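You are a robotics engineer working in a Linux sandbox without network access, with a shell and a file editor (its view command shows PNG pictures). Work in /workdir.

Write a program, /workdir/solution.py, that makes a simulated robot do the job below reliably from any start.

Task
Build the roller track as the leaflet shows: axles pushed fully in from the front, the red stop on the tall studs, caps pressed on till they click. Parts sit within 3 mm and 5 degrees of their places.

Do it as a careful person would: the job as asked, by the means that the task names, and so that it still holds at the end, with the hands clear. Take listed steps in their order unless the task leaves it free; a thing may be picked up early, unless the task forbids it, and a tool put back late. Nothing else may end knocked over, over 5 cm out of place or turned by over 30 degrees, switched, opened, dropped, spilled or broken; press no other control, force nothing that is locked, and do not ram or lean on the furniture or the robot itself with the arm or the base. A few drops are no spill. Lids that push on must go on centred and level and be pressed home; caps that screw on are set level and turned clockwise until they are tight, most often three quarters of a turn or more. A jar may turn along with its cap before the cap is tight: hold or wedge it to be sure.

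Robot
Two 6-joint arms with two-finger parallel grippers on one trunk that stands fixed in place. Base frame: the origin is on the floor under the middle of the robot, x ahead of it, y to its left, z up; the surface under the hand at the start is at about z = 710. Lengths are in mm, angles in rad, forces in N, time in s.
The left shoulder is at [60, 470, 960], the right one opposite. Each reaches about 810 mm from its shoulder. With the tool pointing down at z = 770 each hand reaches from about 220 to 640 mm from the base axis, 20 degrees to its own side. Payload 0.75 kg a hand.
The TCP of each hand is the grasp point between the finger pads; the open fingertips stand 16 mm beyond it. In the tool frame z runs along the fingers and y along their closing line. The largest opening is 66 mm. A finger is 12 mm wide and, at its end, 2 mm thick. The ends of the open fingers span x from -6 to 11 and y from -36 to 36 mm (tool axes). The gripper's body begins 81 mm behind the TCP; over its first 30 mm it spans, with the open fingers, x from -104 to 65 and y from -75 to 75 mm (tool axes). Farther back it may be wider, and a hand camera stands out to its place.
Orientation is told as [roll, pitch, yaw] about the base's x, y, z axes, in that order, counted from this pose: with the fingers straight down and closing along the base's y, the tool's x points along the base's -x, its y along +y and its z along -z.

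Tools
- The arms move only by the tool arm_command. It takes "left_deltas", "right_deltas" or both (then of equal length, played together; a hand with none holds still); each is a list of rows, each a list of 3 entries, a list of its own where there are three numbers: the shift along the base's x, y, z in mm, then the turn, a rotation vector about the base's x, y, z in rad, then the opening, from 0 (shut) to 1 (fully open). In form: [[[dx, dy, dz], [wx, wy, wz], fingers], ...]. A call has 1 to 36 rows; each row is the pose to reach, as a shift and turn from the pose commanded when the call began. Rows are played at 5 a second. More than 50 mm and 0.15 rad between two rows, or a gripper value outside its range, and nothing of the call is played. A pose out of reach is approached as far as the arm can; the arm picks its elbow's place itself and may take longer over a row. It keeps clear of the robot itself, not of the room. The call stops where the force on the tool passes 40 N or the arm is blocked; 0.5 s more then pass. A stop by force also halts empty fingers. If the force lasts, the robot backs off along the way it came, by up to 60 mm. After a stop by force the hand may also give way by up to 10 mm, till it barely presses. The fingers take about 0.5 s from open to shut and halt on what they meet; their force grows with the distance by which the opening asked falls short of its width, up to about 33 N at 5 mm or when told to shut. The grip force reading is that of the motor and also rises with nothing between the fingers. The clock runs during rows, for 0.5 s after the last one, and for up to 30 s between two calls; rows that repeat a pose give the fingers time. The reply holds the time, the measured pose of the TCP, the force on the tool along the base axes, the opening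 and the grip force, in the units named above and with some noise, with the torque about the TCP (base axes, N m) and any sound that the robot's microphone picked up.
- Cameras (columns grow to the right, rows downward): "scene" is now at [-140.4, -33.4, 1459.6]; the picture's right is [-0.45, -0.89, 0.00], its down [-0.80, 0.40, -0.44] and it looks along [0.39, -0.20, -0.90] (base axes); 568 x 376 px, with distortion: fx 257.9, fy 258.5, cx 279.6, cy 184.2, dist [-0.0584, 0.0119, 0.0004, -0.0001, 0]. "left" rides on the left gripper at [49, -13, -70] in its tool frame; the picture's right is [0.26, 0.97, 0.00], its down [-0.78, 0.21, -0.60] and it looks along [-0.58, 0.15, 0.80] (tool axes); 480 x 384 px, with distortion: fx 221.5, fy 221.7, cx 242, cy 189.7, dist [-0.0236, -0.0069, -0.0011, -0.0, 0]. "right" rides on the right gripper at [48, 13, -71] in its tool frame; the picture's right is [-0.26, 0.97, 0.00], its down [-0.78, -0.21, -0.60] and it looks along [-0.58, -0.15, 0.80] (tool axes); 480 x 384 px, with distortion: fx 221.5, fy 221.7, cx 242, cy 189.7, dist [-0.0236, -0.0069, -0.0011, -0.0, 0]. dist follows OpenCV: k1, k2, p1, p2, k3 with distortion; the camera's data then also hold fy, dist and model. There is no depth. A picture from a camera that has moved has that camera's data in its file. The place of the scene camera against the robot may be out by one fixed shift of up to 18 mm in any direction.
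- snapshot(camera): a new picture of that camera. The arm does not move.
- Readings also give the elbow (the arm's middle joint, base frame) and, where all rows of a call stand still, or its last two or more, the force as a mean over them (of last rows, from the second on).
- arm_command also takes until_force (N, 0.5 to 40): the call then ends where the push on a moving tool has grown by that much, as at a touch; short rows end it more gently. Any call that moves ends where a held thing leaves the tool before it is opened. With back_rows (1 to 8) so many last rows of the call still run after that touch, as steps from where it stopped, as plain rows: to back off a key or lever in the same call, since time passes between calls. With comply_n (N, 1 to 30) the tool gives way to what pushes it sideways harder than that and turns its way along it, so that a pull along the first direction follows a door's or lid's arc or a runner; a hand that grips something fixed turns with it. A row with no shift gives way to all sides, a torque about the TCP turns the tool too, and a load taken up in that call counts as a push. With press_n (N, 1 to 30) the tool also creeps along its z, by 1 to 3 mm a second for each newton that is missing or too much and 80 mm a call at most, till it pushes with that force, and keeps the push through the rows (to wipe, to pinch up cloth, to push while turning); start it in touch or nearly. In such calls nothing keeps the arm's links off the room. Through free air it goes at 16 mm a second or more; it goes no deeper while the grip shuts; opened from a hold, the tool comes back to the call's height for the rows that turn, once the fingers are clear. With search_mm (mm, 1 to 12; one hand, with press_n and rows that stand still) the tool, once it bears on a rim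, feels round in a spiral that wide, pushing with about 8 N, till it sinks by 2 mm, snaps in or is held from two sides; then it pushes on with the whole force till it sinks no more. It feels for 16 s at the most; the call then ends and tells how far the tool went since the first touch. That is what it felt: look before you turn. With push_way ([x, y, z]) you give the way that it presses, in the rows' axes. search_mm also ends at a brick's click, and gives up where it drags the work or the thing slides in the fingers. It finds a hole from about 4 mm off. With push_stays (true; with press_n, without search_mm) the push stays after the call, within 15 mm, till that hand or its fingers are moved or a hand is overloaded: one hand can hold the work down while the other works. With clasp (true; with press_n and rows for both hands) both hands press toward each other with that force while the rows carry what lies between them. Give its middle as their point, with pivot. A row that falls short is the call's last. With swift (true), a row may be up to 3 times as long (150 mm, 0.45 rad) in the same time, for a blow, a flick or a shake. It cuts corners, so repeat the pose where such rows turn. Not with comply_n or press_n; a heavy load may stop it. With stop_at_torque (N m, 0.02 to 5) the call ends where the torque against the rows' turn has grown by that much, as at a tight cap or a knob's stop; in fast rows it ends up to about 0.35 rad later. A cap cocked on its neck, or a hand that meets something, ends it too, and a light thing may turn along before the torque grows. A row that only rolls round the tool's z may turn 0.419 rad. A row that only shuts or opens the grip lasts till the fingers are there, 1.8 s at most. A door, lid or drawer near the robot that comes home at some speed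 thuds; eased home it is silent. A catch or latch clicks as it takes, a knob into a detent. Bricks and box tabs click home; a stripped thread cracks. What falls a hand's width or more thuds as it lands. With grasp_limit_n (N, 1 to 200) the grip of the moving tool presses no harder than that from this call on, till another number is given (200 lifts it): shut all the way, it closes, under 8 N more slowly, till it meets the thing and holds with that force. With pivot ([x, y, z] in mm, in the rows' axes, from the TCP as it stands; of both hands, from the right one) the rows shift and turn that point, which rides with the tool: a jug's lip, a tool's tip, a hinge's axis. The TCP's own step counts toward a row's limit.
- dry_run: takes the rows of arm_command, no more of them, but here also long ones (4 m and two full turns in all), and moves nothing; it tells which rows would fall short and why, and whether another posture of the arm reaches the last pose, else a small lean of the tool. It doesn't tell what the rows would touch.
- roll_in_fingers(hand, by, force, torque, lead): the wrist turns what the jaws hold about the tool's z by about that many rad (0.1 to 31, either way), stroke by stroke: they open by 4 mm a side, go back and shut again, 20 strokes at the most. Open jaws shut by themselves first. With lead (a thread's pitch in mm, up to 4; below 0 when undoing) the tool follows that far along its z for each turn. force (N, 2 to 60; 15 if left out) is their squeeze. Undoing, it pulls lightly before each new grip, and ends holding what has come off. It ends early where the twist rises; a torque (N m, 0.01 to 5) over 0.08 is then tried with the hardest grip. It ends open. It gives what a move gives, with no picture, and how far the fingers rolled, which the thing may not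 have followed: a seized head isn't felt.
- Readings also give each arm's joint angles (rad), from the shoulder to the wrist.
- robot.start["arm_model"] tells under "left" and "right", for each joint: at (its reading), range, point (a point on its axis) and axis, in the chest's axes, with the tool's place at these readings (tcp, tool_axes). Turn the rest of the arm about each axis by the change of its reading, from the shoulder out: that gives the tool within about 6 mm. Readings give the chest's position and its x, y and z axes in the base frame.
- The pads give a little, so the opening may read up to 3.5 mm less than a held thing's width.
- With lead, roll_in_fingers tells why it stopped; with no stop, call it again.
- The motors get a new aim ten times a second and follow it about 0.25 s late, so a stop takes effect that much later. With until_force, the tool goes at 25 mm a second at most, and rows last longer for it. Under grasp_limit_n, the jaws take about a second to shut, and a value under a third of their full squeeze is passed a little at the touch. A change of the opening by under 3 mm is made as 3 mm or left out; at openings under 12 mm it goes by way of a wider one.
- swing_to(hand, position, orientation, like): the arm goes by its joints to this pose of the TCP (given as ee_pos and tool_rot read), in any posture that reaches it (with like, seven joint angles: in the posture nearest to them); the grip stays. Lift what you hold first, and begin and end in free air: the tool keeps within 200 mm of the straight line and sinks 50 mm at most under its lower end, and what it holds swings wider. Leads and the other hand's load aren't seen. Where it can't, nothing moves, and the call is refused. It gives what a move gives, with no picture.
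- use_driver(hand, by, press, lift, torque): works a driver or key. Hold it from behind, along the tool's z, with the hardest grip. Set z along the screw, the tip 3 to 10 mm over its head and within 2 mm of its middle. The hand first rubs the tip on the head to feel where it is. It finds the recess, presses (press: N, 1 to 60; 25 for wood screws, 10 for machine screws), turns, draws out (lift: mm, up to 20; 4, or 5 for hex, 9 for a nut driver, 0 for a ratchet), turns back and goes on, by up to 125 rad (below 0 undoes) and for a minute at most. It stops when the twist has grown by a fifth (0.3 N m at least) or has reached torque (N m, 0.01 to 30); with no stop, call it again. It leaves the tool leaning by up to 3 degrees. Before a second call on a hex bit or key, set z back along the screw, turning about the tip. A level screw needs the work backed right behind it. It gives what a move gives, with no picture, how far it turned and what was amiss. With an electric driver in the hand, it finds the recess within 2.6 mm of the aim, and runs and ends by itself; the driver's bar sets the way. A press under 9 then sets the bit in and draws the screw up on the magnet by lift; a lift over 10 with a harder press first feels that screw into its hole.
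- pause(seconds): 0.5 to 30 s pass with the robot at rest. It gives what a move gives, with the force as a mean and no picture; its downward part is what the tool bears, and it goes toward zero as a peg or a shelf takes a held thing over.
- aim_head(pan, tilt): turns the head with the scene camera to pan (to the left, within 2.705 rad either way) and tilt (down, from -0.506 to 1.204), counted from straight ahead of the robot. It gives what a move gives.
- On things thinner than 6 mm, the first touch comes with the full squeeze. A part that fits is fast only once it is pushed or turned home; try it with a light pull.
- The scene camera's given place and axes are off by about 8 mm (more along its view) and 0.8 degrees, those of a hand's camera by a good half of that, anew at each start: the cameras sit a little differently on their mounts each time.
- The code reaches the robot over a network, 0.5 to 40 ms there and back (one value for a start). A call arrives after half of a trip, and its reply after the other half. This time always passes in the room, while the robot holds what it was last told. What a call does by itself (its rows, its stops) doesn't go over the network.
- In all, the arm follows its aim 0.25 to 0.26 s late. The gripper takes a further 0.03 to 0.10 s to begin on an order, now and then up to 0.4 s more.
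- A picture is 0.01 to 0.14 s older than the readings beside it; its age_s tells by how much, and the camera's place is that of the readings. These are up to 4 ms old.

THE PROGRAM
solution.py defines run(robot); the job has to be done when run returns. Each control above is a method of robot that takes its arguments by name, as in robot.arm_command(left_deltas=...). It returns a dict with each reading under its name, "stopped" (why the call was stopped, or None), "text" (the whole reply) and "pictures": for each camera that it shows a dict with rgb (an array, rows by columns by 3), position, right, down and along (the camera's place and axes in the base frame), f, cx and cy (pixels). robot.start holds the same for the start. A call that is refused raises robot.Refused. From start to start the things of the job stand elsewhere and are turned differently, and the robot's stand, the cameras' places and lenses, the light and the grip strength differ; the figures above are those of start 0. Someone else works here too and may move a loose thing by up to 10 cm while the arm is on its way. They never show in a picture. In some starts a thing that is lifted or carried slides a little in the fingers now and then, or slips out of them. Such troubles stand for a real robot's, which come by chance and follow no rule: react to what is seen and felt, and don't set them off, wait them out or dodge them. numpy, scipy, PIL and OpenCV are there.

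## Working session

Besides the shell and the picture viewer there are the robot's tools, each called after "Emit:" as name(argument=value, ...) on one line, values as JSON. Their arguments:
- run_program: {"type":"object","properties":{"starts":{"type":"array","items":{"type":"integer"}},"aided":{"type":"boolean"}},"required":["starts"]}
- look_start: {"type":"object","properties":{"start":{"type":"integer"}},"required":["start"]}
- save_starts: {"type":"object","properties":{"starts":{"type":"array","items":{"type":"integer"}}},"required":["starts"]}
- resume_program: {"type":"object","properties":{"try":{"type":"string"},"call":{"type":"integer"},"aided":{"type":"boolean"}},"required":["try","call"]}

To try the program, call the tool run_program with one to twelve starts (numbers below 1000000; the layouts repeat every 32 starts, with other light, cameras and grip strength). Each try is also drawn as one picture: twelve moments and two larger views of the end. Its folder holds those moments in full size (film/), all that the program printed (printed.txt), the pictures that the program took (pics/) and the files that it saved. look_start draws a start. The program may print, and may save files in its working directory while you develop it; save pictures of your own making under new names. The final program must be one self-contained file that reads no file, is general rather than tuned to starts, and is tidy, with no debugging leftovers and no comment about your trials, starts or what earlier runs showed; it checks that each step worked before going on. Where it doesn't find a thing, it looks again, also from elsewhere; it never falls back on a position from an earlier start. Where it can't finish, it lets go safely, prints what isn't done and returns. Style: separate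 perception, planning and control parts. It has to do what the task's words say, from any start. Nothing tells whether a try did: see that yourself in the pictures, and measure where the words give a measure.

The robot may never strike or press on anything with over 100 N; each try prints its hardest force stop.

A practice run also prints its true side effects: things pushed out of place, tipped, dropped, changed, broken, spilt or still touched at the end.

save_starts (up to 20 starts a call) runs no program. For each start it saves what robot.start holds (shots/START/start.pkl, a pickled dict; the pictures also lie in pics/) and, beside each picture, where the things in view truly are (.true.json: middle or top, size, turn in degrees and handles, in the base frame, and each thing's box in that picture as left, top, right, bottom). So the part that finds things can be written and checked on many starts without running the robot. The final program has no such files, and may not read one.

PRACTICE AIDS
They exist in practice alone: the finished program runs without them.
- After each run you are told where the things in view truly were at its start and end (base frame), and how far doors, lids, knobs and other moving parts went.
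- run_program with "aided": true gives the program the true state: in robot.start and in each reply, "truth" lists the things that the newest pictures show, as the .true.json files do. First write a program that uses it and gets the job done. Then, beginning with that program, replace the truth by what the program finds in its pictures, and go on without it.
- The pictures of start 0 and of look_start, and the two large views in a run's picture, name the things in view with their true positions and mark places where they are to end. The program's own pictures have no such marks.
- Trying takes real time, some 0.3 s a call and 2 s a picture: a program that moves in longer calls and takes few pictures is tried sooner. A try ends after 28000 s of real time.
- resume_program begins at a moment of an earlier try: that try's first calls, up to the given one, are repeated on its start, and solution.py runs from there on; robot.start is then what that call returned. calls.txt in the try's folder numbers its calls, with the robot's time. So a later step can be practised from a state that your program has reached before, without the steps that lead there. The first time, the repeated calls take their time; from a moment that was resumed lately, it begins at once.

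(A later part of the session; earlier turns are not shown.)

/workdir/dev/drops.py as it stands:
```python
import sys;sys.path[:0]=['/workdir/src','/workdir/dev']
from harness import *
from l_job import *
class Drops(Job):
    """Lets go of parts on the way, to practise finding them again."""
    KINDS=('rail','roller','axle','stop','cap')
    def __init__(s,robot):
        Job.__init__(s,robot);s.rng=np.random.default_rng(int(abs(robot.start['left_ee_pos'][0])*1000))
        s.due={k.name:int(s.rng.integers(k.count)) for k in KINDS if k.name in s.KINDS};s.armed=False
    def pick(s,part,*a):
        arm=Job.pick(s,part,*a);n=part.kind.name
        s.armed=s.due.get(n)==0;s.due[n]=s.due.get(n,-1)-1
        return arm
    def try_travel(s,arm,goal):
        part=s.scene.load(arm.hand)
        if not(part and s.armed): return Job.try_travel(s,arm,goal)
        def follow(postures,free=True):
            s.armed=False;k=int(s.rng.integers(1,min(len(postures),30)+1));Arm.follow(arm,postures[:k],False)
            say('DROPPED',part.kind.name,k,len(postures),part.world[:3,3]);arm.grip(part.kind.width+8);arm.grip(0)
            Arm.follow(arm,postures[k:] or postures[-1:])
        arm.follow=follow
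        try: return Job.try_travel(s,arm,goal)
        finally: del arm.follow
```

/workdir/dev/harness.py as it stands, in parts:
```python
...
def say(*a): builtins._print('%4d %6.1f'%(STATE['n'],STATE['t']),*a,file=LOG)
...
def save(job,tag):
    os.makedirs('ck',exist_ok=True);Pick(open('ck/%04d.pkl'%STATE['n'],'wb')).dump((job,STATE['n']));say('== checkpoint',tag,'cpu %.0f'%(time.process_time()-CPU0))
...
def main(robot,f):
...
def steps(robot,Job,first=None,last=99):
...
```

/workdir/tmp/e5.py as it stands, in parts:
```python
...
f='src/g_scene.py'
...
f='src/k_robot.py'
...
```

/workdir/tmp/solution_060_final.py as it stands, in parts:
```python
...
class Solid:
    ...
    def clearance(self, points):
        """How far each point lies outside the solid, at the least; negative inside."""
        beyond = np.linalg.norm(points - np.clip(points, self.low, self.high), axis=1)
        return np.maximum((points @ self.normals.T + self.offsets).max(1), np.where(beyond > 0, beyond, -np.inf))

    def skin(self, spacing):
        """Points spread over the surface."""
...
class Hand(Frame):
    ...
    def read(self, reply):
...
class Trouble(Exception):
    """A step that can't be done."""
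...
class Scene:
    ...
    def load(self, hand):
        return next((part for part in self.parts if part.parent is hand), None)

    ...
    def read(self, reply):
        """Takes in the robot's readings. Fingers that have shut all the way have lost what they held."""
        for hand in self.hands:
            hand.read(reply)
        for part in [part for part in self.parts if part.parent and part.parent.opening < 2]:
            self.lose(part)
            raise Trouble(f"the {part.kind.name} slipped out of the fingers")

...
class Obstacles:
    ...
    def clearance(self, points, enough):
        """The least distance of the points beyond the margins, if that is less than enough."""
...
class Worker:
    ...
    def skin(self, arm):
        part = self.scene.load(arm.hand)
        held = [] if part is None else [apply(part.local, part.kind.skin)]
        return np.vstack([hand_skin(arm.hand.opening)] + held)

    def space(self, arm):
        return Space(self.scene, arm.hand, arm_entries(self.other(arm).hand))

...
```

View /workdir/runs/062_start535/film.png

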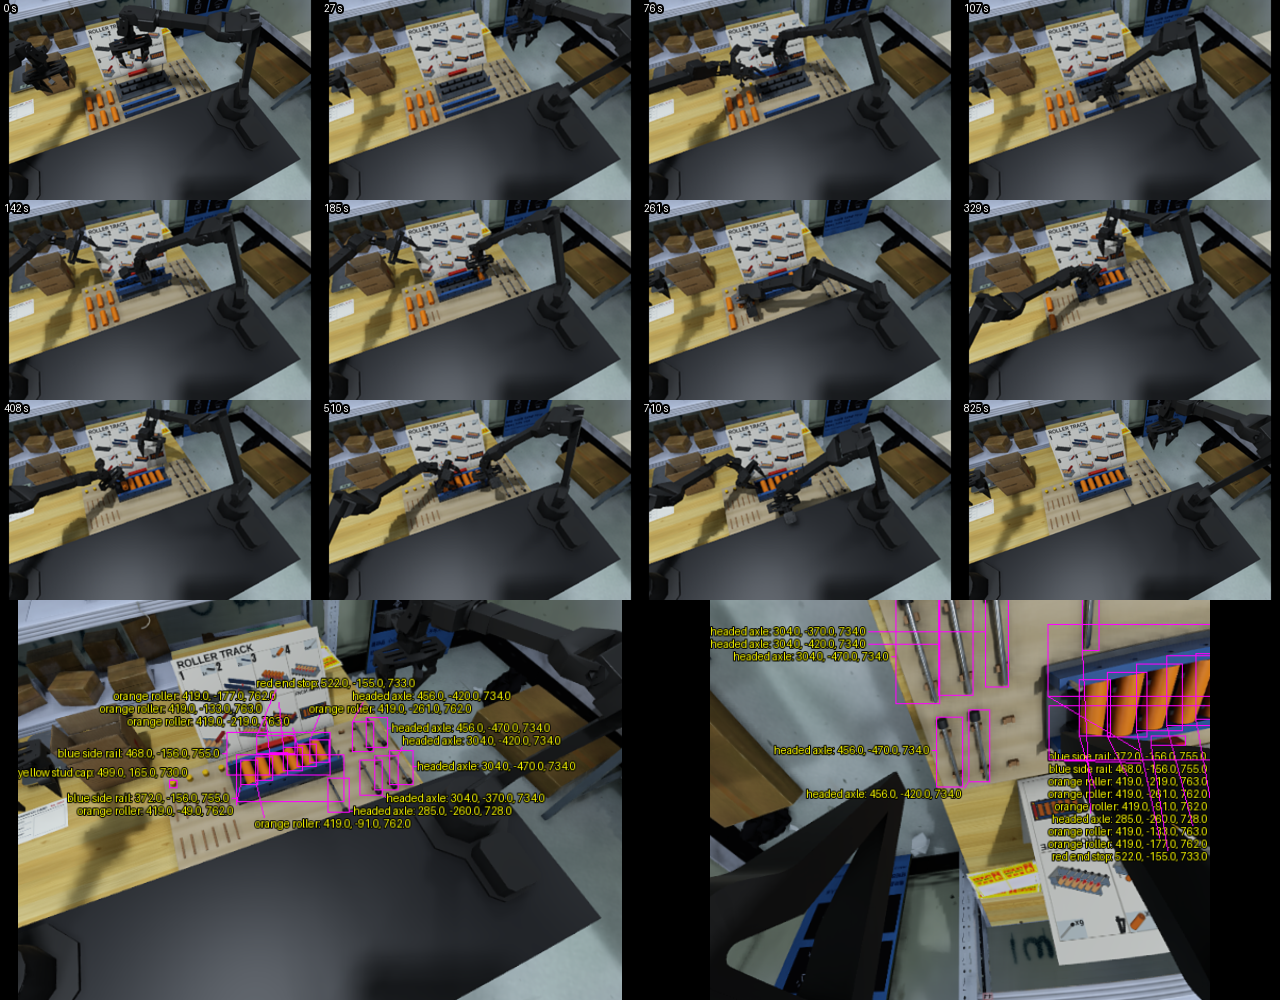

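```bash
cd /workdir && ls runs/062_start535/pics | grep png | sed 's/.png//' | sort -n | tail -190 | tr '\n' ' '; echo; sed -n '/    def axle(self/,/    def stop(self/p' solution.py; sed -n '/    def place(self/,/    def rail(self/p' solution.py
```

```text
293_right 295_left 296_right 301_left 302_right 305_left 307_left 310_left 312_left 316_left 318_left 319_right 321_left 322_right 324_left 325_right 327_left 328_right 330_left 331_right 334_left 335_right 339_left 340_right 342_left 344_left 347_left 349_left 352_left 354_left 356_right 358_left 359_right 361_left 362_right 364_left 365_right 367_left 368_right 370_left 371_right 375_left 376_right 379_right 381_right 384_right 386_right 389_right 393_left 394_right 397_left 398_right 401_left 402_right 404_left 405_right 407_left 408_right 410_left 411_right 413_left 414_right 417_left 418_right 420_left 421_right 423_left 424_right 426_left 427_right 429_left 430_right 432_left 433_right 435_left 436_right 438_left 439_right 441_left 442_right 447_left 448_right 452_left 453_right 455_left 456_right 460_left 461_right 464_right 467_right 469_right 472_right 474_right 477_right 483_left 484_right 486_left 487_right 490_left 491_right 493_left 494_right 496_left 497_right 500_left 501_right 503_left 504_right 506_left 507_right 509_left 510_right 512_left 513_right 515_left 516_right 518_left 519_right 521_left 522_right 524_left 525_right 527_left 528_right 531_left 532_right 536_left 537_right 541_left 542_right 544_left 545_right 549_left 550_right 553_right 556_right 558_right 561_right 563_right 566_right 572_left 573_right 575_left 576_right 579_left 580_right 582_left 583_right 585_left 586_right 588_left 589_right 591_left 592_right 594_left 595_right 597_left 598_right 600_left 601_right 604_left 605_right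 607_left 608_right 610_left 611_right 613_left 614_right 616_left 617_right 619_left 620_right 622_left 623_right 625_left 626_right 628_left 629_right 630_left 631_right 633_left 634_right 636_left 637_right 640_left 641_right 644_left 645_right 659_left 660_right 
    def axle(self, y):
        seat = axle_seat(self.scene, y)
        part = self.place(AXLE, seat)
        lag = self.push_in(part, seat)
        part.local, part.cov = shifted(seat.home, -max(lag - 3, 0) * X), spread((2, 0.5, 0.5), 0.3)
        self.scene.look(self.scene.hands)
        if not self.scene.seen(part) or seat.lag(part) + seat.short > 2:
            self.verify(part)
        if not self.seated(AXLE, seat) or seat.lag(part) + seat.short > 2:
            if seat.lag(part) > 3:
                part.built = False
                self.fetch(AXLE, seat)
            raise Trouble("the axle would not go all the way in")

    def stop(self):
    def place(self, q):
        """The tool's pose where the joints read q."""
        tool = self.stand @ self.chain.pose(self.true_angles(q)) @ pose(self.errors[self.SEAT])
        return nudged(tool, self.errors[self.WANDER])

    def posture(self, tool):
        """What the joints read with the tool at this pose; None out of reach."""
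        tool = inv(self.stand) @ nudged(tool, -self.errors[self.WANDER]) @ pose(-self.errors[self.SEAT])
        q = self.chain.solve(tool)
        return None if q is None else 2 * q - self.true_angles(q)

    def freedom(self):
        stand = np.eye(6)
        stand[:3, 3:] = np.cross(self.local[:3, 3], np.eye(3))
        joints = np.kron(np.eye(2), self.stand[:3, :3]) @ self.chain.jacobian(self.true_angles(self.q))
        seat = np.vstack([self.local[:3, :3], np.zeros((3, 3))])
        return self, np.hstack([stand, joints, joints * self.chain.loads(self.q), seat, np.eye(6)])

    def nudge(self, step):
        self.errors = self.errors + step
        self.local = self.place(self.q)


TABLE_HEIGHT, PAD_GIVE = 710, 0.7
SIDES = ("left", "right")


class Trouble(Exception):
    """A step that can't be done."""


class Stopped(Trouble):
    """A move that the robot has cut short."""


class Part(Frame):
    """A part of the kit. Its parent is the hand that holds it; once it is firm, its pose in that hand is kept.

    A stray is one that has been lost and found again.
    """

    def __init__(self, kind, local, cov):
        super().__init__(local, cov, None, kind.solids)
        self.kind, self.origin, self.built, self.firm, self.stray = kind, local, False, False, False

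    def become(self, kind, local):
        """Takes a bar to be of another of its kinds."""
        self.kind, self.solids, self.local = kind, kind.solids, local

    def gauge(self, opening):
        """Takes a held bar to be its twin if the opening of the fingers suits that one's width clearly better."""
        kind, width = self.kind, opening + PAD_GIVE
        if kind.twin and abs(kind.twin.width - width) < abs(kind.width - width) - 0.2:
            self.become(kind.twin, self.local)

    @property
    def keys(self):
        return apply(self.world, self.kind.keys)

    def unrolled(self):
        """The pose of a bar once it is rolled upright about the line of its keys."""
        turn = basis(np.cross(self.world[:3, 1], Z), self.world[:3, 1])
        return pose(self.keys.mean(0) - turn @ self.kind.keys.mean(0), turn)

    def about_pads(self, cov):
        """The covariance of a held part's pose, given that of its point between the pads."""
        lever = np.eye(6)
        lever[:3, 3:] = np.cross(self.local[:3, 3] - (FINGER_X, 0, 10), np.eye(3))
        return lever @ cov @ lever.T

    def sliding(self, mm):
        """How a held part may have moved between the pads."""
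        return self.about_pads(spread((mm, 0.1, mm), (0.15, 1.4 * mm, 0.15)))

    def square(self):
        """Centres a held part between the pads, and turns it flat to them."""
        t = self.local
        across, grip = t[:3, :3] @ self.kind.closing, min(apply(t, self.kind.grips), key=norm)
        turn = rot(np.cross(across, Y * np.sign(across[1])))
        self.local = pose(grip * (1, 0, 1) + turn @ (t[:3, 3] - grip), turn @ t[:3, :3])

    def attach(self, hand, picked):
        """Notes that the hand has shut on the part."""
        self.origin = self.world if self.parent is None else None
        self.local, self.parent = inv(hand.world) @ picked, hand
        self.square()
        self.cov = self.about_pads(spread((1, 0.5, 1), (1, 2, 1)))

    def detach(self):
        self.local, self.parent, self.cov, self.firm = self.world, None, spread(1.5, 1.5), False

    def overlaps(self, other):
        """Whether so much of this part would be inside the other that they can't both be there."""
        core = apply(inv(other.world) @ self.world, np.vstack([solid.shell(-3) for solid in self.kind.filled]))
        return np.mean(np.min([solid.clearance(core) for solid in other.kind.filled], axis=0) < 0) > 0.1


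def level_poses(places, yaws):
    """A level pose for each of the places at each of the yaws."""
    poses = np.tile(np.eye(4), (len(places), len(yaws), 1, 1))
    poses[:, :, :3, :3], poses[:, :, :3, 3] = turns(2, np.array(yaws)), np.array(places)[:, None]
    return poses.reshape(-1, 4, 4)


@cache
def part_marks(kind):
    """The colours of a part inside its outline, and not just outside it."""
    return Marks(*((solid.shell(outward), solid.colour, weight / len(kind.filled))
                   for solid in kind.filled for outward, weight in ((-2.5, 1), (5, -0.5))))


def lying_poses(kind, maps, level, count=400):
    """Poses in which a part would lie at this level under the patches of its colour that the maps show."""
    middle, colour, places = apply(kind.rest, kind.solids[0].centre), NAMES.index(kind.solids[0].colour), []
    for colour_map in maps:
        pixels = np.argwhere(colour_map.maps[..., colour] > 0.2)[:, ::-1]
        eye, rays = colour_map.picture.eye, colour_map.picture.rays(pixels)
        rays = rays[rays[:, 2] < -0.1]
        places.append(eye + rays * (level + middle[2] - eye[2]) / rays[:, 2:] - middle[2] * Z)
    places = np.vstack(places)
    floor = PLATE if level == PLATE_TOP else BOARD
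    over = ((places > floor.low) & (places < floor.high))[:, :2].all(1)
    places = places[(over == (level >= 0)) & (np.abs(places[:, :2] - (-60, 0)) < (200, 450)).all(1)]
    places = places[np.unique(places[:, :2] // min(kind.width / 3 + 1, 11), axis=0, return_index=True)[1]]
    yaws = np.arange(-np.pi / 2, np.pi * (1.5 if kind is AXLE else 0.5), min(kind.width, 30) / kind.length)
    return level_poses(places[::len(places) // count + 1], yaws) @ shifted(kind.rest, -middle * (1, 1, 0))


def finger_marks(hand):
    """The colour of the fingers inside their outline, as the hand's own camera sees it, and not outside it."""
    groups = []
    for finger in hand.fingers:
        wedge = finger.solids[0]
        seen, crease = wedge.outline(apply(inv(finger.world), hand.camera.world[:3, 3]))
        seen = seen[~crease & (wedge.points[seen, 2] > -15)]
        groups += [(apply(finger.world, wedge.points[seen] - 1.5 * sign * wedge.outward[seen]), "finger", sign)
                   for sign in (1, -1)]
    return Marks(*groups)


def kit_marks(placed):
    """The colours of the board, of the base plate and of the parts placed as (kind, pose)."""
    plate = np.array([(x, y, PLATE_TOP) for x in (-54, -40, 0, 54) for y in np.linspace(-152, 152, 12)])
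    groups = [(plate, "plate", 0.25)]
    groups += [(apply(t, kind.solids[0].shell(-3)[::2]), kind.solids[0].colour, kind.length / 2000)
               for kind, t in placed]
    board = np.array([(x, y, 0) for x in np.linspace(-195, 110, 9) for y in np.linspace(-340, 340, 19)])
    taken = cKDTree(np.vstack([points[:, :2] for points, _, _ in groups]))
    return Marks(*groups, (board[taken.query(board[:, :2])[0] > 22], "board", 0.4))


class Scene:
    """What is known of the kit, its parts and the hands, kept up to date by pictures."""

    def __init__(self, robot):
        self.robot, self.parts = robot, []
        self.kit, self.room = (Frame(np.eye(4), solids=solids) for solids in (kit_solids(), room_solids()))
        self.hands = [Hand(side, robot.start) for side in SIDES]
        self.fit, self.pictures, self.last_seen = None, [], {}
        self.random, self.setbacks = np.random.default_rng(0), 0

    @property
    def bodies(self):
        return [self.kit, self.room] + self.parts + [body for hand in self.hands for body in hand.bodies]

    def partner(self, hand):
        return self.hands[1 - self.hands.index(hand)]

    def whim(self):
        """A cost drawn by chance, so that a step that has failed is planned differently."""
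        return self.random.uniform(0, 3 * min(self.setbacks, 3))

    def loose(self, kind):
        return [part for part in self.parts if part.kind.proper is kind and not part.built]

    def built(self, kind):
        return [part for part in self.parts if part.kind is kind and part.built]

    def shoot(self, hand):
        return Picture(self.robot.snapshot(camera=hand.side)["pictures"][hand.side], hand.camera, hand.gain)

    def album(self):
        """The last look's pictures, to be used along with later ones."""
        return [picture.kept([body for hand in self.hands for body in hand.bodies]) for picture in self.pictures]

    def mount_camera(self, hand, pictures):
        """Finds how the hand's camera sits from the outline of its open fingers."""
        marks, eye = finger_marks(hand), hand.camera.world[:3, 3]
        maps = [ColourMap(picture, [], marks.colours, 2) for picture in pictures]
        turn, along, fits = np.kron(np.eye(2), hand.local[:3, :3]), np.r_[hand.camera.local[:3, 2], 0, 0, 0], []
        across = hand.camera.cov - 0.95 * hand.camera.cov[0, 0] * np.outer(along, along)
        for depth in np.outer(np.linspace(-12, 12, 7), along):
            step, _ = best_step(lambda steps: marks.score(maps, moved(marks.points, -(steps + depth) @ turn.T, eye)),
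                                across)
            first = {hand.camera: step + depth}
            fits.append(Fit(pictures, hand.fingers, hand.fingers, [hand.camera], (8, 5, 3, 2, 2), first))
            fits[-1].undo()
        best = max(fits, key=lambda fit: fit.support(hand.fingers)[1])
        if best.support(hand.fingers)[1] < 0.65:
            return False
        hand.camera.nudge(best.total)
        return True

    def overview(self):
        """Seeks the kit in a picture from the head; if it is there, notes where it and its big parts are."""
        data = self.robot.snapshot(camera="scene")["pictures"]["scene"]
        eye = Frame(camera_pose(data), spread((20, 20, 15), (0.8, 0.8, 2)))
        picture, marks = Picture(data, eye), kit_marks([(ROLLER, runner) for runner in RUNNERS])
        places = [(x, y, TABLE_HEIGHT - TABLE_TOP) for x in range(300, 700, 16) for y in range(-500, 500, 16)]
        kit, _ = marks.best_pose([ColourMap(picture, [], marks.colours, 1.5, 1.8)],
                                 level_poses(places, np.arange(-42, 43, 6) * DEG), spread(10, (0.5, 0.5, 3)))
        eye.local, self.parts = inv(kit) @ eye.local, []
        picture.balance([self.kit])
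        self.fit = Fit([picture], [self.kit, self.room], [self.kit], [eye], (5, 3, 2))
        if self.fit.support([self.kit])[1] < 0.4:
            return False
        kit = camera_pose(data) @ inv(eye.local)
        kit = pose(np.r_[kit[:2, 3], TABLE_HEIGHT - TABLE_TOP], rot(rotvec(kit[:3, :3]) * Z))
        for hand in self.hands:
            hand.base = inv(kit)
            hand.set(hand.q, hand.opening)
        self.take_stock((ROLLER, RAIL, STOP), [picture])
        return len(self.parts) >= 4

    def missing(self, kind):
        return sum(part.kind.proper is kind for part in self.parts) < kind.count

    def seek(self, kind, pictures):
        """The best match by colour for a part that lies where no known body does; None if there is none.

        One that has been lost may have dropped straight down, have toppled over, or lie aslant on something.
        """
        maps = [ColourMap(picture, self.bodies, part_marks(kind).colours) for picture in pictures]
        last, level = self.last_seen.get(kind.name), spread((4, 4, 0.2), (0.2, 0.2, 3))
        aslant = spread((6, 12, 8), (5, 25, 3)) if kind.twin else spread(6, 10)
        guesses, found = [], []
        for form in [kind] if last is None else kind.outlines:
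            guesses.append((form, np.vstack([lying_poses(form, maps, z) for z in (0, TABLE_TOP)]), level, 1))
            if last is not None:
                guesses.append((form, lying_poses(form, maps, PLATE_TOP), level, 1))
                guesses += [(form, lying_poses(form, maps, z, 100), aslant, 0.8) for z in (-4, 8, 26, 50)]
        if last is not None:
            drops = np.array([shifted(last, -drop * Z) for drop in range(0, int(max(last[2, 3], 1)), 3)])
            guesses.append((kind, drops, spread(3, 3), 0.9))
        for form, poses, cov, odds in guesses:
            t, score = part_marks(form).best_pose(maps, poses, cov, 5 if odds == 1 else 9) if len(poses) else (None, 0)
            if score * odds > 0.3:
                part = Part(form, t, in_axes(t, cov))
                fit = Fit(pictures, self.bodies + [part], [part], [part], (4, 3, 2) if odds == 1 else (6, 4, 3, 2))
                found.append((odds * score * (fit.support([part])[1] + 0.1), part))
< truncated lines 267-1377 >
...at):
        """Passes a toppled bar to the other hand, which then holds it a quarter turn nearer to upright."""
        part, taker = self.scene.load(giver.hand), self.other(giver)
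        kind, grip = part.kind, inv(part.local)
        plan = plan_hand_over(self.scene, part, giver.hand, grip, takings(self.scene, part, taker.hand, seat))
        if plan is None:
            return None
        self.make_room(giver, [plan.air @ grip])
        self.travel(giver, giver.hand.posture(plan.air @ grip))
        self.look_at_load(giver, [giver.hand], (8, 5, 3, 2), 1.5)
        self.open_hand(taker)
        tool = part.world @ plan.turn @ plan.grip
        if (q := taker.hand.posture(tool @ pose(-STAND_OFF * Z))) is None or not self.try_travel(taker, q):
            raise Trouble(f"no clear way to the {kind.name} was found")
        taker.move(tool @ pose(-55 * Z))
        self.close_in(taker, part, plan.turn @ plan.grip, kind.righted.width)
        part.become(kind.righted, part.local @ plan.turn)
        part.attach(taker.hand, part.world)
        giver.grip(kind.width + RELEASE_PLAY)
        giver.move(giver.hand.local @ pose(-30 * Z), 10)
        giver.opening = WIDEST
        giver.move(giver.hand.local @ pose((30 - STAND_OFF) * Z))
        self.look_at_load(taker, self.scene.hands, (8, 5, 3, 2), 1.5)
        return taker

    def look_at_load(self, arm, hands, windows=(5, 3, 2), sliding=0.5):
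        """Looks, and seeks the held part anew if it isn't where the fingers had it."""
        part = self.scene.load(arm.hand)
        self.scene.look(hands, windows, sliding)
        if self.scene.missed(part) and not part.firm:
            self.scene.relocate(part, part.sliding(6))
        elif part.kind.twin:
            self.scene.realign(part)

    def watch(self, arm, goal, elevations=ANY_HEIGHT):
        """Brings the other hand's camera to where it sees the held part best on its way to the goal."""
        part, watcher, hand = self.scene.load(arm.hand), self.other(arm), arm.hand
        entries, now = arm_entries(hand), hand.q
        hand.set(arm.line(goal @ inv(part.local), [1])[0], hand.opening)
        entries += arm_entries(hand)
        hand.set(now, hand.opening)
        self.open_hand(watcher)
        options = plan_view(self.scene, Space(self.scene, watcher.hand, entries), part, [hand], elevations)
        return any(self.try_travel(watcher, q) for q in options)

    def examine(self, arm, t):
        """Shows the held part, near a pose, to the other hand's camera from two ways, to learn how it is held."""
        part = self.scene.load(arm.hand)
        q = plan_showing(Space(self.scene, arm.hand), self.other(arm).hand, part, t)
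        if q is not None:
            self.make_room(arm, [arm.hand.place(q)])
            self.travel(arm, q)
        part.square()
        part.cov = part.sliding(2) + part.about_pads(spread(0.4, 0.4))
        for elevations in (FROM_THE_SIDE, FROM_ABOVE):
            if self.watch(arm, part.world, elevations):
                self.look_at_load(arm, self.scene.hands, (8, 5, 3, 2), 0.2)
        part.firm = self.scene.seen(part)

    def let_down(self, arm):
        """Lowers the held part onto whatever lies under it, and lets go."""
        space, skin, tool = self.space(arm), self.skin(arm), arm.hand.local
        while (q := space.posture(shifted(tool, -3 * Z))) is not None and space.clearance(q, skin, 2) > 0:
            tool = shifted(tool, -3 * Z)
        arm.move(tool, 8, False)
        self.release(arm)

    def release(self, arm, fall=0, bore=None):
        """Lets go of the held part, which may then slide down by so much, or only along the x of a bore's pose."""
        part, doubt = self.scene.load(arm.hand), spread((4, 4, 4 + fall / 2), 5)
        part.detach()
        arm.grip(part.kind.width + RELEASE_PLAY)
        part.local = shifted(part.local, -fall * Z)
        if bore is not None:
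            part.local = bore @ pose(apply(inv(bore), part.local[:3, 3]) * X)
            part.cov, doubt = spread((2, 0.4, 0.4), 0.2), spread((6, 0.6, 0.6), 0.3)
        arm.move(arm.hand.local @ pose(-30 * Z), 10)
        self.open_hand(arm)
        self.scene.look(self.scene.hands)
        if self.scene.missed(part) or fall > 4:
            self.scene.relocate(part, doubt)


# ===================================================== The job ======================================================

ATTEMPTS = 8


class Job(Worker):
    """Builds the track in the leaflet's order."""

    def __init__(self, robot):
        super().__init__(robot)
        self.clicks_before = {}

    @property
    def clicks(self):
        return sum(arm.clicks for arm in self.arms)

    @property
    def carrier(self):
        return next((arm for arm in self.arms if self.scene.load(arm.hand)), None)

    def misfit(self, part, goal, way):
        offsets = part.keys - apply(goal, part.kind.keys)
        return lag_and_aside(offsets, way)

    def approach(self, arm, seat):
        """Brings the held part before a seat, under the other hand's eye; gives the pose that it is to end in."""
        part = self.scene.load(arm.hand)
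        for count in range(4):
            grip = inv(part.local)
            cost, goal = seat.best(Space(self.scene, arm.hand), part.kind, grip, start=arm.hand.q)
            if goal is None:
                return None
            before = shifted(goal, -seat.stroke * seat.way)
            if part.kind is AXLE and seat.mouths and count == 0:
                part.firm = False
                self.examine(arm, before)
                continue
            self.make_room(arm, [goal @ grip, before @ grip])
            self.travel(arm, arm.hand.posture(before @ grip))
            self.watch(arm, goal)
            self.look_at_load(arm, self.scene.hands, (8, 5, 3, 2), 1.5)
            if np.abs(apply(grip @ part.local, part.kind.keys) - part.kind.keys).max() < 5:
                break
        return goal

    def carry(self, arm, target, way, inside):
        """Moves the held part to a pose, in free air or inside a seat, and looks; gives its misfit."""
        part = self.scene.load(arm.hand)
        arm.move(target @ inv(part.local), 8 if inside else 6, not inside)
        self.look_at_load(arm, self.scene.hands)
        return self.misfit(part, target, way)

    def enter(self, arm, seat, goal, mouth, blocks):
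        """Lines the held part up with a mouth and feels it in, more widely after each block; tells if it went in."""
        part, way, inside = self.scene.load(arm.hand), seat.way, mouth is not seat.mouths[0]
        if not inside:
            goal = shifted(goal, np.cross(way, self.scene.random.normal(0, 0.4 * min(blocks, 3), 3)))
            if seat.bore is not None:
                goal = shifted(goal, (0, -2.3, 2.3)[blocks % 3] * arm.hand.local[:3, 1])
            for before in (7, 3, 3, 3, 3):
                lag, aside = self.carry(arm, shifted(goal, -(mouth.before + before) * way), way, False)
                if before < 4 and aside < 1.6 and abs(lag) < 2:
                    break
        else:
            self.advance(arm, seat, goal, mouth.before + 3)
        target = shifted(goal, -(mouth.before - 6.5) * way)
        arm.feel(target @ inv(part.local), way, mouth, 1.7 + 0.5 * min(blocks, 3))
        self.look_at_load(arm, self.scene.hands, sliding=1)
        return self.misfit(part, target, way)[0] < (4.5 if inside else 2.8)

    def advance(self, arm, seat, goal, end):
        """Slides the held part, in growing steps, till so far before the goal or a stall; gives the way left."""
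        part, way = self.scene.load(arm.hand), seat.way
        left = self.misfit(part, goal, way)[0] - end
        for step in (8, 16, 40, 40, 40):
            if abs(left) < 2:
                break
            wanted = left - np.clip(left, -step, step)
            left = wanted + self.carry(arm, shifted(goal, -(end + wanted) * way), way, True)[0]
            if abs(left - wanted) > 4.5 or wanted == 0 and step > 8 and left < 3:
                break
        return left

    def thread(self, arm, seat, goal):
        """Takes the held part through a seat's mouths to the goal; a bore's last one can be left to the fingertips."""
        part, ends = self.scene.load(arm.hand), [mouth.before + 3 for mouth in seat.mouths[1:]] + [0]
        for mouth, end in zip(seat.mouths, ends):
            for blocks in range(4):
                if self.enter(arm, seat, goal, mouth, blocks):
                    if self.advance(arm, seat, goal, end) < (5 if end else seat.glide):
                        break
                self.scene.jolt(0.5)
                part.firm &= mouth is not seat.mouths[0]
                if blocks and seat.bore is not None and mouth is seat.mouths[-1]:
                    break
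            else:
                raise Trouble(f"the {part.kind.name} would not go in")
        if not seat.mouths and self.advance(arm, seat, goal, 0) > seat.glide:
            raise Trouble(f"the {part.kind.name} would not go down")

    def withdraw(self, arm, seat, goal):
        """Takes the held part back out of a seat; if it is stuck there, lets go of it."""
        try:
            self.look_at_load(arm, self.scene.hands, (8, 5, 3, 2), 1.5)
            stuck = self.advance(arm, seat, goal, seat.stroke) < -16
        except Trouble:
            stuck = seat.lag(self.scene.load(arm.hand)) < seat.stroke - 16 if self.carrier else False
        if stuck:
            self.release(arm, 0, seat.bore)

    def insert(self, arm, seat, goal):
        """Sets the held part into the seat before it, and lets go."""
        try:
            self.thread(arm, seat, goal)
        except Trouble:
            if self.carrier:
                self.withdraw(arm, seat, goal)
            raise
        self.release(arm, max((self.scene.load(arm.hand).world - goal)[2, 3], 0) * -seat.way[2], seat.bore)

    def put_down(self, arm, wanted=None):
        """Sets the held part down: on the wanted spot, else on the handiest one, else where it came from."""
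        part, space = self.scene.load(arm.hand), Space(self.scene, arm.hand)
        grip = inv(part.local)
        handiest = sorted(spots(self.scene, part.kind), key=lambda spot: spot.best(space, part.kind, grip)[0])
        for spot in filter(None, [wanted, *handiest, part.origin is not None and Seat(part.origin)]):
            if (goal := self.approach(arm, spot)) is not None:
                self.insert(arm, spot, goal)
                return
        if self.scene.setbacks > 1:
            self.let_down(arm)
        raise Trouble(f"there is no place to put the {part.kind.name} down")

    def fetch(self, kind, seat):
        """Gets a part into a hand that can take it to the seat. After setbacks, one that lies badly is shoved first."""
        if self.scene.setbacks > 1 and (plan := plan_shove(self.scene, self.scene.loose(kind))):
            self.shove(*plan)
        for _ in range(4):
            if not self.scene.loose(kind):
                raise Trouble(f"one {kind.name} can't be found")
            parts = [part for part in self.scene.loose(kind) if part.kind is kind]
            toppled = [part for part in self.scene.loose(kind) if part not in parts]
            if plan := plan_righting(self.scene, toppled, seat, 50 if parts else 200):
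                return self.pick(*plan, 25 * Z)
            if not parts or (plan := plan_next(self.scene, parts, seat)) is None:
                break
            part, transfer, spot = plan
            lag = seat.lag(part)
            arm = self.pick(part, transfer, 25 * Z if lag == np.inf else (lag - seat.stroke) * seat.way)
            if spot is None:
                return arm
            self.put_down(arm, spot)
        raise Trouble(f"no {kind.name} can be brought to its place")

    def seated(self, kind, seat):
        """The part that sits in this seat, if there is one."""
        for part in self.scene.parts:
            if part.kind is kind and part.parent is None and seat.lag(part) < seat.slack:
                part.built = True
                return part
        return None

    def place(self, kind, seat):
        """Puts a part into a seat, unless one is there; gives that part. After some setbacks it is gripped afresh."""
        if self.carrier and self.scene.setbacks in (3, 6):
            self.put_down(self.carrier)
        if self.carrier is None:
            self.search(kind)
            if part := self.seated(kind, seat):
                return part
        arm = self.carrier or self.fetch(kind, seat)
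        part = self.scene.load(arm.hand)
        while part.kind.righted and part.kind.proper is kind and (taker := self.hand_over(arm, seat)):
            arm = taker
        if part.kind is not kind or (goal := self.approach(arm, seat)) is None:
            self.put_down(arm)
            raise Trouble(f"the {kind.name} needs another grip")
        self.insert(arm, seat, goal)
        if self.scene.missed(part) or seat.lag(part) > seat.slack:
            self.verify(part)
        if not self.seated(kind, seat):
            raise Trouble(f"the {kind.name} did not stay in its place")
        return part

    def poise(self, push):
        """Sets shut fingertips before the part that they are to push; gives the arm, and the tool's pose at the end."""
        lag, way = push.lag, push.way
        hand, tool = plan_press(self.scene, push)
        if hand is None:
            raise Trouble(f"no hand can press on the {push.part.kind.name}")
        arm, start = self.arm_of(hand), shifted(tool, -way * (lag + PUSH_PLAY))
        arm.grip(0)
        self.make_room(arm, [tool, start])
        self.travel(arm, hand.posture(start))
        self.scene.look(self.scene.hands, (8, 5, 3, 2))
        for _ in range(3):
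            arm.move(shifted(tool, -way * (lag + 5)), 6)
            self.scene.look(self.scene.hands)
            if norm(np.cross((hand.local - tool)[:3, 3], way)) < 2:
                break
        return arm, tool

    def shove(self, push, goal):
        """Pushes a part about to a pose, and finds it anew."""
        arm, tool = self.poise(push)
        arm.move(tool, 5, False)
        push.part.local = goal
        arm.move(shifted(arm.hand.local, 15 * Z - 10 * push.way), 8, False)
        self.back_off(arm)
        self.scene.lose(push.part)
        self.search(push.part.kind.proper)

    def bring_forward(self):
        """Moves the caps that the rails would shut in to the front of the board, as far as that can be done."""
        if self.carrier:
            self.put_down(self.carrier)
        self.search(CAP)
        rails = [(RAIL.solids[0], rail_seat(x).home, 0) for x in (-STUD_X, STUD_X)]
        for cap in self.scene.loose(CAP):
            if not can_be_taken(self.scene, cap, rails) and (plan := plan_rescue(self.scene, [cap])):
                _, transfer, spot = plan
                self.put_down(self.pick(cap, transfer, 25 * Z), spot)

    def rail(self, x):
```

```bash
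cd /workdir && grep -n "^    def \|^def \|^class " solution.py | sed -n '150,260p' | awk '{printf "%s %s | ",$1,$3?$3:$2}' | cut -c1-4000; sed -n '/^def axle_seat/,/^def /p' solution.py; sed -n '120,170p' dev/harness.py
```

```text
1253: load(self, | 1256: lose(self, | 1261: read(self, | 1269: doubt(self, | 1294:def fingers_skin(opening): | 1299:def hand_skin(opening): | 1303:def q): | 1309:class Obstacles: | 1312: __init__(self, | 1317: clearance(self, | 1335:def arm_entries(hand): | 1340:class Space: | 1343: __init__(self, | 1351: leeway(self, | 1355: posture(self, | 1362: stretch(self, | 1366: effort(self, | 1373: berth(self, | 1379: clearance(self, | 1384: withdrawn(self, | 1390: between(self, | 1397: route(self, | 1437:def side, | 1442:def fine=False): | 1457:def t): | 1467:def t, | 1479:def t): | 1484:def grip): | 1489:def other): | 1494:def options, | 1521:class Seat: | 1528: __init__(self, | 1535: best(self, | 1539: lag(self, | 1545: push(self, | 1550:def way): | 1555:def rail_seat(x): | 1560:def y): | 1565:def y): | 1572:def stop_seat(): | 1577:def y): | 1582:def kind): | 1596:def part): | 1607:def kind, | 1615:def tool, | 1624:def part, | 1638:def parts, | 1653:def parts, | 1666:def parts): | 1677:def parts, | 1692:def part, | 1703:def left, | 1710:def part, | 1734:def parts, | 1746:def kind, | 1752:def part, | 1758:def push): | 1773:def parts): | 1792:def target, | 1809:def other, | 1822:def space, | 1843:class Arm: | 1848: __init__(self, | 1855: force(self): | 1859: lead(self, | 1866: take(self, | 1879: swing(self, | 1887: play(self, | 1899: follow(self, | 1911: line(self, | 1919: move(self, | 1925: sway(self, | 1934: feel(self, | 1942: grip(self, | 1950: push(self, | 1957: bear(self, | 1970:class Worker: | 1973: __init__(self, | 1977: arm_of(self, | 1980: other(self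, | 1983: skin(self, | 1988: space(self, | 1991: rest_posture(self, | 1994: try_travel(self, | 2012: travel(self, | 2020: make_room(self, | 2027: open_hand(self, | 2031: back_off(self, | 2044: survey(self): | 2081: view(self, | 2094: search(self, | 2107: verify(self, | 2114: follow_up(self, | 2124: close_in(self, | 2148: lift(self, | 2157: pick(self, | 2178: hand_over(self, | 2203: look_at_load(self, | 2212: watch(self, | 2223: examine(self, | 2237: let_down(self, | 2245: release(self, | 2266:class Job(Worker): | 2269: __init__(self, | 2274: clicks(self): | 2278: carrier(self): | 2281: misfit(self, | 2285: approach(self, | 2306: carry(self, | 2313: enter(self, | 2331: advance(self, | 
def axle_seat(scene, y):
    front = min(scene.built(RAIL), key=lambda rail: rail.world[0, 3]).world[:3, 3]
    near, far = (-STUD_X, y, AXLE_HEIGHT), (41, y, AXLE_HEIGHT)
    return Seat(pose((front[0] - 7 + 51.4, y + front[1], AXLE_HEIGHT)),
                [Mouth(104, [near]), Mouth(89, [near]), Mouth(8, [far], [near])], X, 11, 25)


def stop_seat():
        lib=ctypes.CDLL(f)
        for n in('openblas_set_num_threads','openblas_set_num_threads64_','scipy_openblas_set_num_threads','scipy_openblas_set_num_threads64_'):
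            if hasattr(lib,n): getattr(lib,n)(1)
except Exception as e: say('threads',e)
def find_checkpoint(robot):
    t=robot.start['time']
    for d in sorted(glob.glob('/workdir/runs/*/ck/index.txt'),reverse=True):
        for l in open(d):
            n,tt,k,q=l.split()
            if abs(float(tt)-t)<60 and q==str(robot.start.get('right_joint angles')).replace(' ','')+str(robot.start.get('left_joint angles')).replace(' ',''): return os.path.dirname(d)+'/%04d.pkl'%int(n),int(k)
def steps(robot,Job,first=None,last=99):
    k0=0
    if robot.start.get('time',1)>0: path,k0=find_checkpoint(robot);w=load(path,robot);say('resumed',path)
    else: w=Job(robot)
    todo=[(kind,step,a,c) for _,kind,step,turns in w.stages() for c,a in enumerate(turns)]
    for k,(kind,step,a,c) in enumerate(todo):
        if k0<=k<=last and (first is None or k==0 or k in first):
            say('=== step',k,step.__name__,np.array(a))
            if reason:=w.persist(step,*a):
                say('FAILED',k,reason);builtins._print('FAILED',k,reason[:80])
                if k==0 or kind and len(w.scene.built(kind))<=c: break
            r=robot.pause(seconds=0.5);w.scene.read(r);save(w,'%s; resume call %d'%(step.__name__,STATE['n']))
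            open('ck/index.txt','a').write('%d %f %d %s\n'%(STATE['n'],r['time'],k+1,(str(r['right_joint angles'])+str(r['left_joint angles'])).replace(' ','')))
    say('=== retire',w.persist(w.retire))
    return w
Part.stray=False
```

```bash
cd /workdir && cat > tmp/v535.py <<'E'
import sys
from PIL import Image, ImageDraw
d='runs/062_start535/pics/'
names=sys.argv[1:]
W=Image.new('RGB',(480*3,384*((len(names)+2)//3)))
for i,n in enumerate(names):
    t=Image.open(f'{d}{n}.png').convert('RGB')
    ImageDraw.Draw(t).text((4,4),n,fill=(255,255,0))
    W.paste(t,(480*(i%3),384*(i//3)))
W.save('tmp/v535.png')
E
python3 tmp/v535.py 401_left 407_left 410_left 402_right 408_right 411_right 496_left 500_left 503_left
```

```text
(no output)
```

View /workdir/tmp/v535.png

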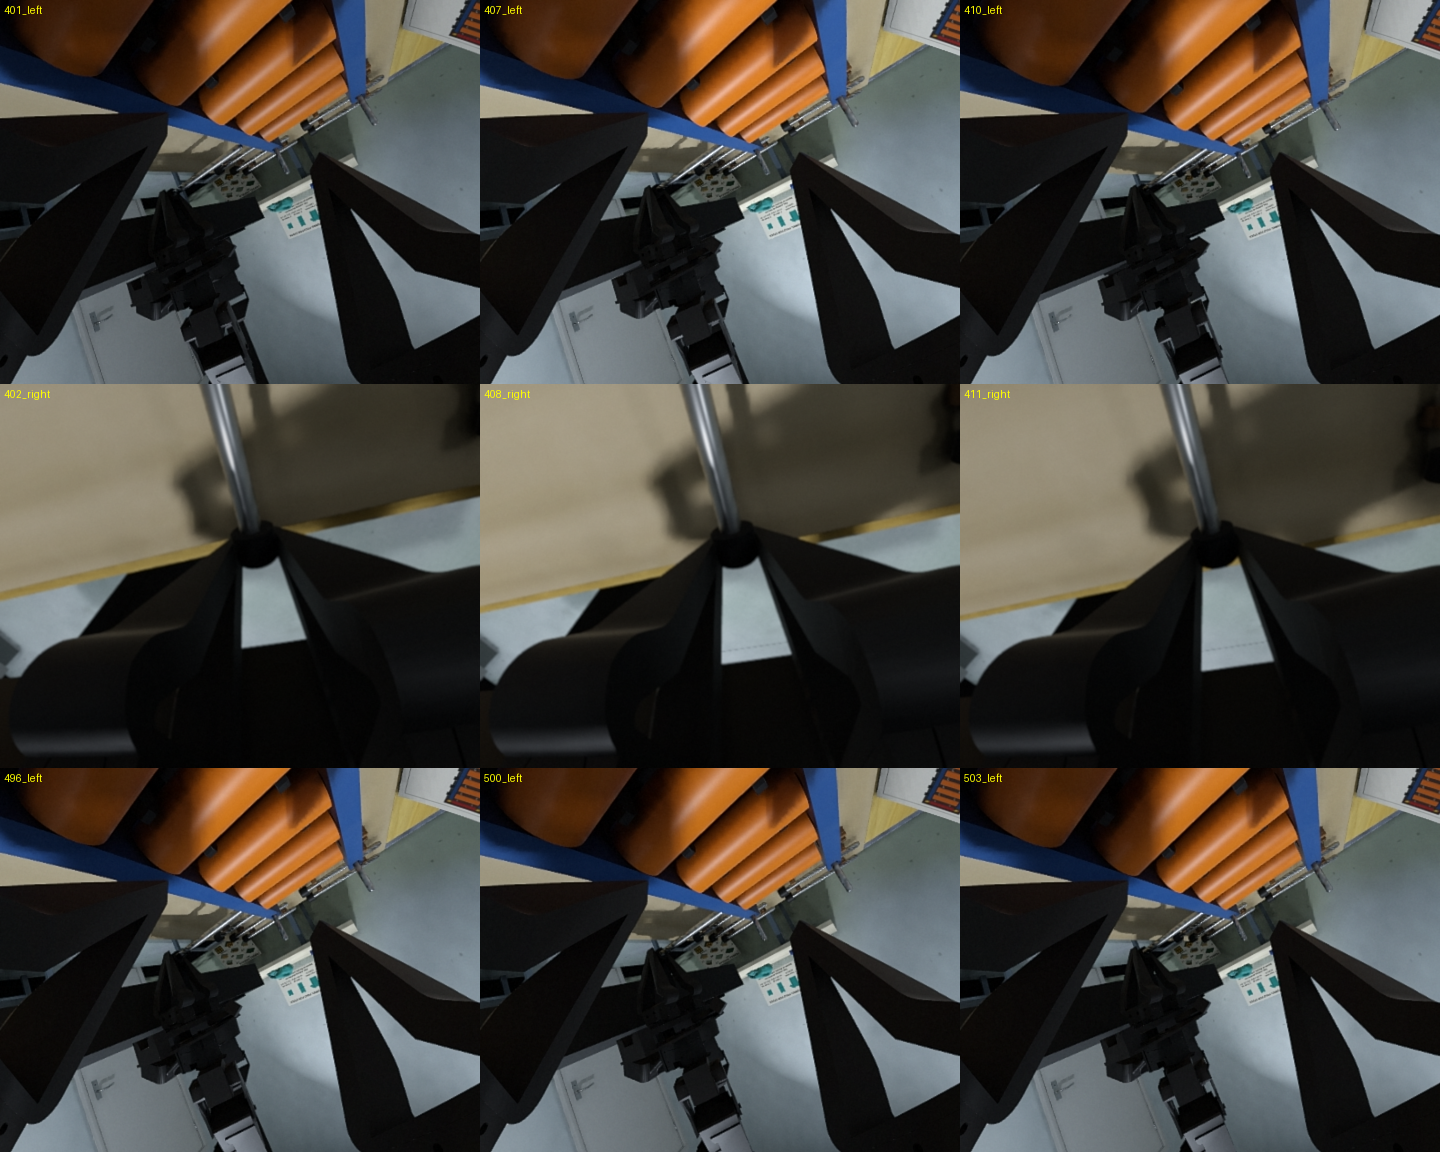

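```bash
cd /workdir && cat dev/stub_drops.py | head -30; sed -n '1994,2043p;2081,2113p;2157,2177p' solution.py
```

```text
import sys;sys.path[:0]=['/workdir/src','/workdir/dev']
from drops import *
def run(robot): main(robot, lambda r: steps(r, Drops))
    def try_travel(self, arm, goal):
        """Goes to a posture by a clear way, if there is one."""
        space, skin = self.space(arm), self.skin(arm)
        corners = space.clearance(goal, skin, 1) > 0 and (space.route(goal, skin, 15) or space.route(goal, skin, 5))
        if not corners:
            return False
        postures = []
        for a, b in zip([arm.hand.q] + corners, corners):
            if np.abs(a - b).max() > 1e-6:
                line = space.between(a, b, 25, 0.085)
                share = np.arange(1, len(line) + 1) / len(line)
                postures += [a + (b - a) * s for s in share * share * (3 - 2 * share)]
        if postures:
            arm.follow(postures)
        if not arm.synced:
            arm.swing(arm.aim)
        return True

    def travel(self, arm, goal):
        """Goes to a posture, sending the other arm to its rest if that is in the way."""
        if goal is not None and not self.try_travel(arm, goal):
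            self.try_travel(self.other(arm), self.rest_posture(self.other(arm)))
            goal = goal if self.try_travel(arm, goal) else None
        if goal is None:
            raise Trouble("no clear way was found")

    def make_room(self, arm, tools):
        """Sends the other arm to its rest if it is in the way of this one at any of these poses."""
        other, skins = self.other(arm), [apply(tool, self.skin(arm)) for tool in tools]
        skins += [forearm_skin(arm.hand, q) for q in map(arm.hand.posture, tools) if q is not None]
        if Obstacles(arm_entries(other.hand)).clearance(np.vstack(skins), 5) < 5:
            self.try_travel(other, self.rest_posture(other))

    def open_hand(self, arm, opening=WIDEST):
        if arm.opening != opening:
            arm.grip(opening)

    def back_off(self, arm):
        """Draws an empty hand back from whatever it is close to, and opens it."""
        hand = arm.hand
        if self.scene.load(hand) is None:
            if hand.opening > arm.opening + 3:
                arm.grip(hand.opening + RELEASE_PLAY)
            for _ in range(3):
                if self.space(arm).clearance(hand.q, hand_skin(WIDEST), 8) < 8:
                    back = -18 * hand.local[:3, 2]
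                    tools = [shifted(hand.local, way) for way in (back + 6 * Z, back * Z + 6 * Z, back - 8 * X)]
                    arm.move(next((tool for tool in tools if hand.posture(tool) is not None), hand.local), 10, False)
            self.open_hand(arm)

    def view(self, target, distances, across=0 * X):
        """Looks at a place from above, with whichever empty hand does that best; tells whether one could."""
        options = [(cost, arm, q) for arm in self.arms if self.scene.load(arm.hand) is None
                   for cost, q in views(self.space(arm), np.asarray(target, float), distances, (50, 70), across)]
        for _, arm, q in sorted(options, key=lambda option: option[0])[:60]:
            if Space(self.scene, arm.hand).clearance(q, hand_skin(WIDEST), 45) >= 45:
                self.open_hand(arm)
                self.make_room(arm, [arm.hand.place(q)])
                if self.try_travel(arm, q):
                    self.scene.review(arm.hand)
                    return True
        return False

    def search(self, kind):
        """Looks over the board from one place after another, till no part of this kind is missing."""
        scene = self.scene
        last = scene.last_seen.get(kind.name, np.eye(4))[:3, 3] * (1, 1, 0)
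        places = sorted(product((-150, 40), (-280, -100, 100, 280), (0,)), key=lambda place: norm(place - last))
        for place, distance in [(last, 290)] + [(place, 240) for place in places]:
            if scene.missing(kind) and self.view(place, (distance, distance + 50, distance + 100)):
                pictures = scene.album()
                if kind.name in scene.last_seen and (guess := scene.seek(kind, pictures)):
                    for across in guess.world[:3, :2].T:
                        pictures += scene.album() if self.view(guess.world[:3, 3], (200, 250, 300), across) else []
                scene.take_stock((kind,), pictures)

    def verify(self, part):
        """Takes a close look at a part, and forgets it if it isn't to be found there."""
        part.cov, part.built = part.cov + spread(2, 2), False
        if self.view(part.world[:3, 3], (170, 210, 260, 320)) and part in self.scene.parts and self.scene.missed(part):
            if not self.scene.relocate(part, spread(6, 8)):
                self.scene.lose(part)

    def pick(self, part, transfer, way_out):
        """Takes a part up by a shift; a bar that is cocked on a stud is rolled upright first. Gives the arm."""
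        arm, relative = self.arm_of(transfer.hand), inv(part.world) @ transfer.picked
        tool = transfer.picked @ transfer.grip
        self.open_hand(arm, reach_opening(Space(self.scene, arm.hand, (), [part]), tool, part.kind.width))
        self.make_room(arm, [tool, tool @ pose(-30 * Z)])
        self.travel(arm, arm.hand.posture(tool @ pose(-55 * Z)))
        part.cov = part.cov + spread((1.5, 1.5, 0.2), (0.2, 0.2, 1))
        self.close_in(arm, part, relative @ transfer.grip, part.kind.width)
        part.attach(arm.hand, part.world @ relative)
        if not self.lift(arm, way_out):
            if part.kind.twin:
                arm.move(part.unrolled() @ inv(part.local), 6, False)
            if not self.lift(arm, way_out):
                self.release(arm)
                raise Trouble(f"the {part.kind.name} is held fast")
        if part.stray:
            part.gauge(arm.hand.opening)
        self.look_at_load(arm, [arm.hand], (8, 5, 3, 2), 1.5)
        return arm
```

```bash
cd /workdir && cat > solution.py <<'E'
import sys;sys.path[:0]=['/workdir/src','/workdir/dev']
from harness import *
from l_job import *
import os
class T(Job):
    forced=False
    def thread(self,arm,seat,goal):
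        if T.forced and seat.bore is not None and self.scene.setbacks<3: raise Trouble('forced')
        return super().thread(arm,seat,goal)
    def fetch(self,kind,seat):
        if self.scene.setbacks>1: save(self,'fetch')
        return super().fetch(kind,seat)
    def examine(self,arm,t):
        save(self,'examine')
        return super().examine(arm,t)
    def travel(self,arm,goal):
        try: return super().travel(arm,goal)
        except Trouble:
            sp,sk=self.space(arm),self.skin(arm)
            say('NOWAY',arm.hand.side,goal,None if goal is None else sp.clearance(goal,sk,30),sp.clearance(arm.hand.q,sk,30),[f.name for f in traceback.extract_stack()[-4:]])
            raise
def run(robot):
    p=np.round(robot.start['left_ee_pos'],1)
    T.forced='start535' not in os.getcwd() and 'start5' in os.getcwd()
    print(os.getcwd(),T.forced)
    main(robot, lambda r: steps(r, T, last=10))
E
grep -n "getcwd\|random\|seed" dev/drops.py | head -5; grep -rn "getcwd" dev/*.py tmp/*.py | head -3
```

```text
8:        Job.__init__(s,robot);s.rng=np.random.default_rng(int(abs(robot.start['left_ee_pos'][0])*1000))
```

Emit:
save_starts(starts=[535,567])

```text
shots/535: start.pkl, pics/000_scene.true.json, pics/000_right.true.json, pics/000_left.true.json
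shots/567: start.pkl, pics/000_scene.true.json, pics/000_right.true.json, pics/000_left.true.json
```

```bash
cd /workdir && python3 - <<'E'
import pickle
for n in (535,567):
    s=pickle.load(open(f'shots/{n}/start.pkl','rb'))
    print(n,s['left_ee_pos'],s['pictures']['scene']['position'],s['pictures']['scene']['f'],s['pictures']['left']['f'])
E
```

```text
535 [362.4, 209.1, 974.9] [-130.5  -31.2 1466.4] 300.0 221.5
567 [329.2, 131.7, 1045.5] [-126.2  -21.6 1467.5] 282.9 221.5
```

```bash
cd /workdir && python3 - <<'E'
s=open('solution.py').read()
s=s.replace("T.forced='start535' not in os.getcwd() and 'start5' in os.getcwd()","T.forced=abs(p[0]-329.2)<3 and abs(p[1]-131.7)<3").replace("    print(os.getcwd(),T.forced)\n","")
open('solution.py','w').write(s); open('dev/stub_535.py','w').write(s)
E
tail -4 solution.py
```

```text
def run(robot):
    p=np.round(robot.start['left_ee_pos'],1)
    T.forced=abs(p[0]-329.2)<3 and abs(p[1]-131.7)<3
    main(robot, lambda r: steps(r, T, last=10))
```

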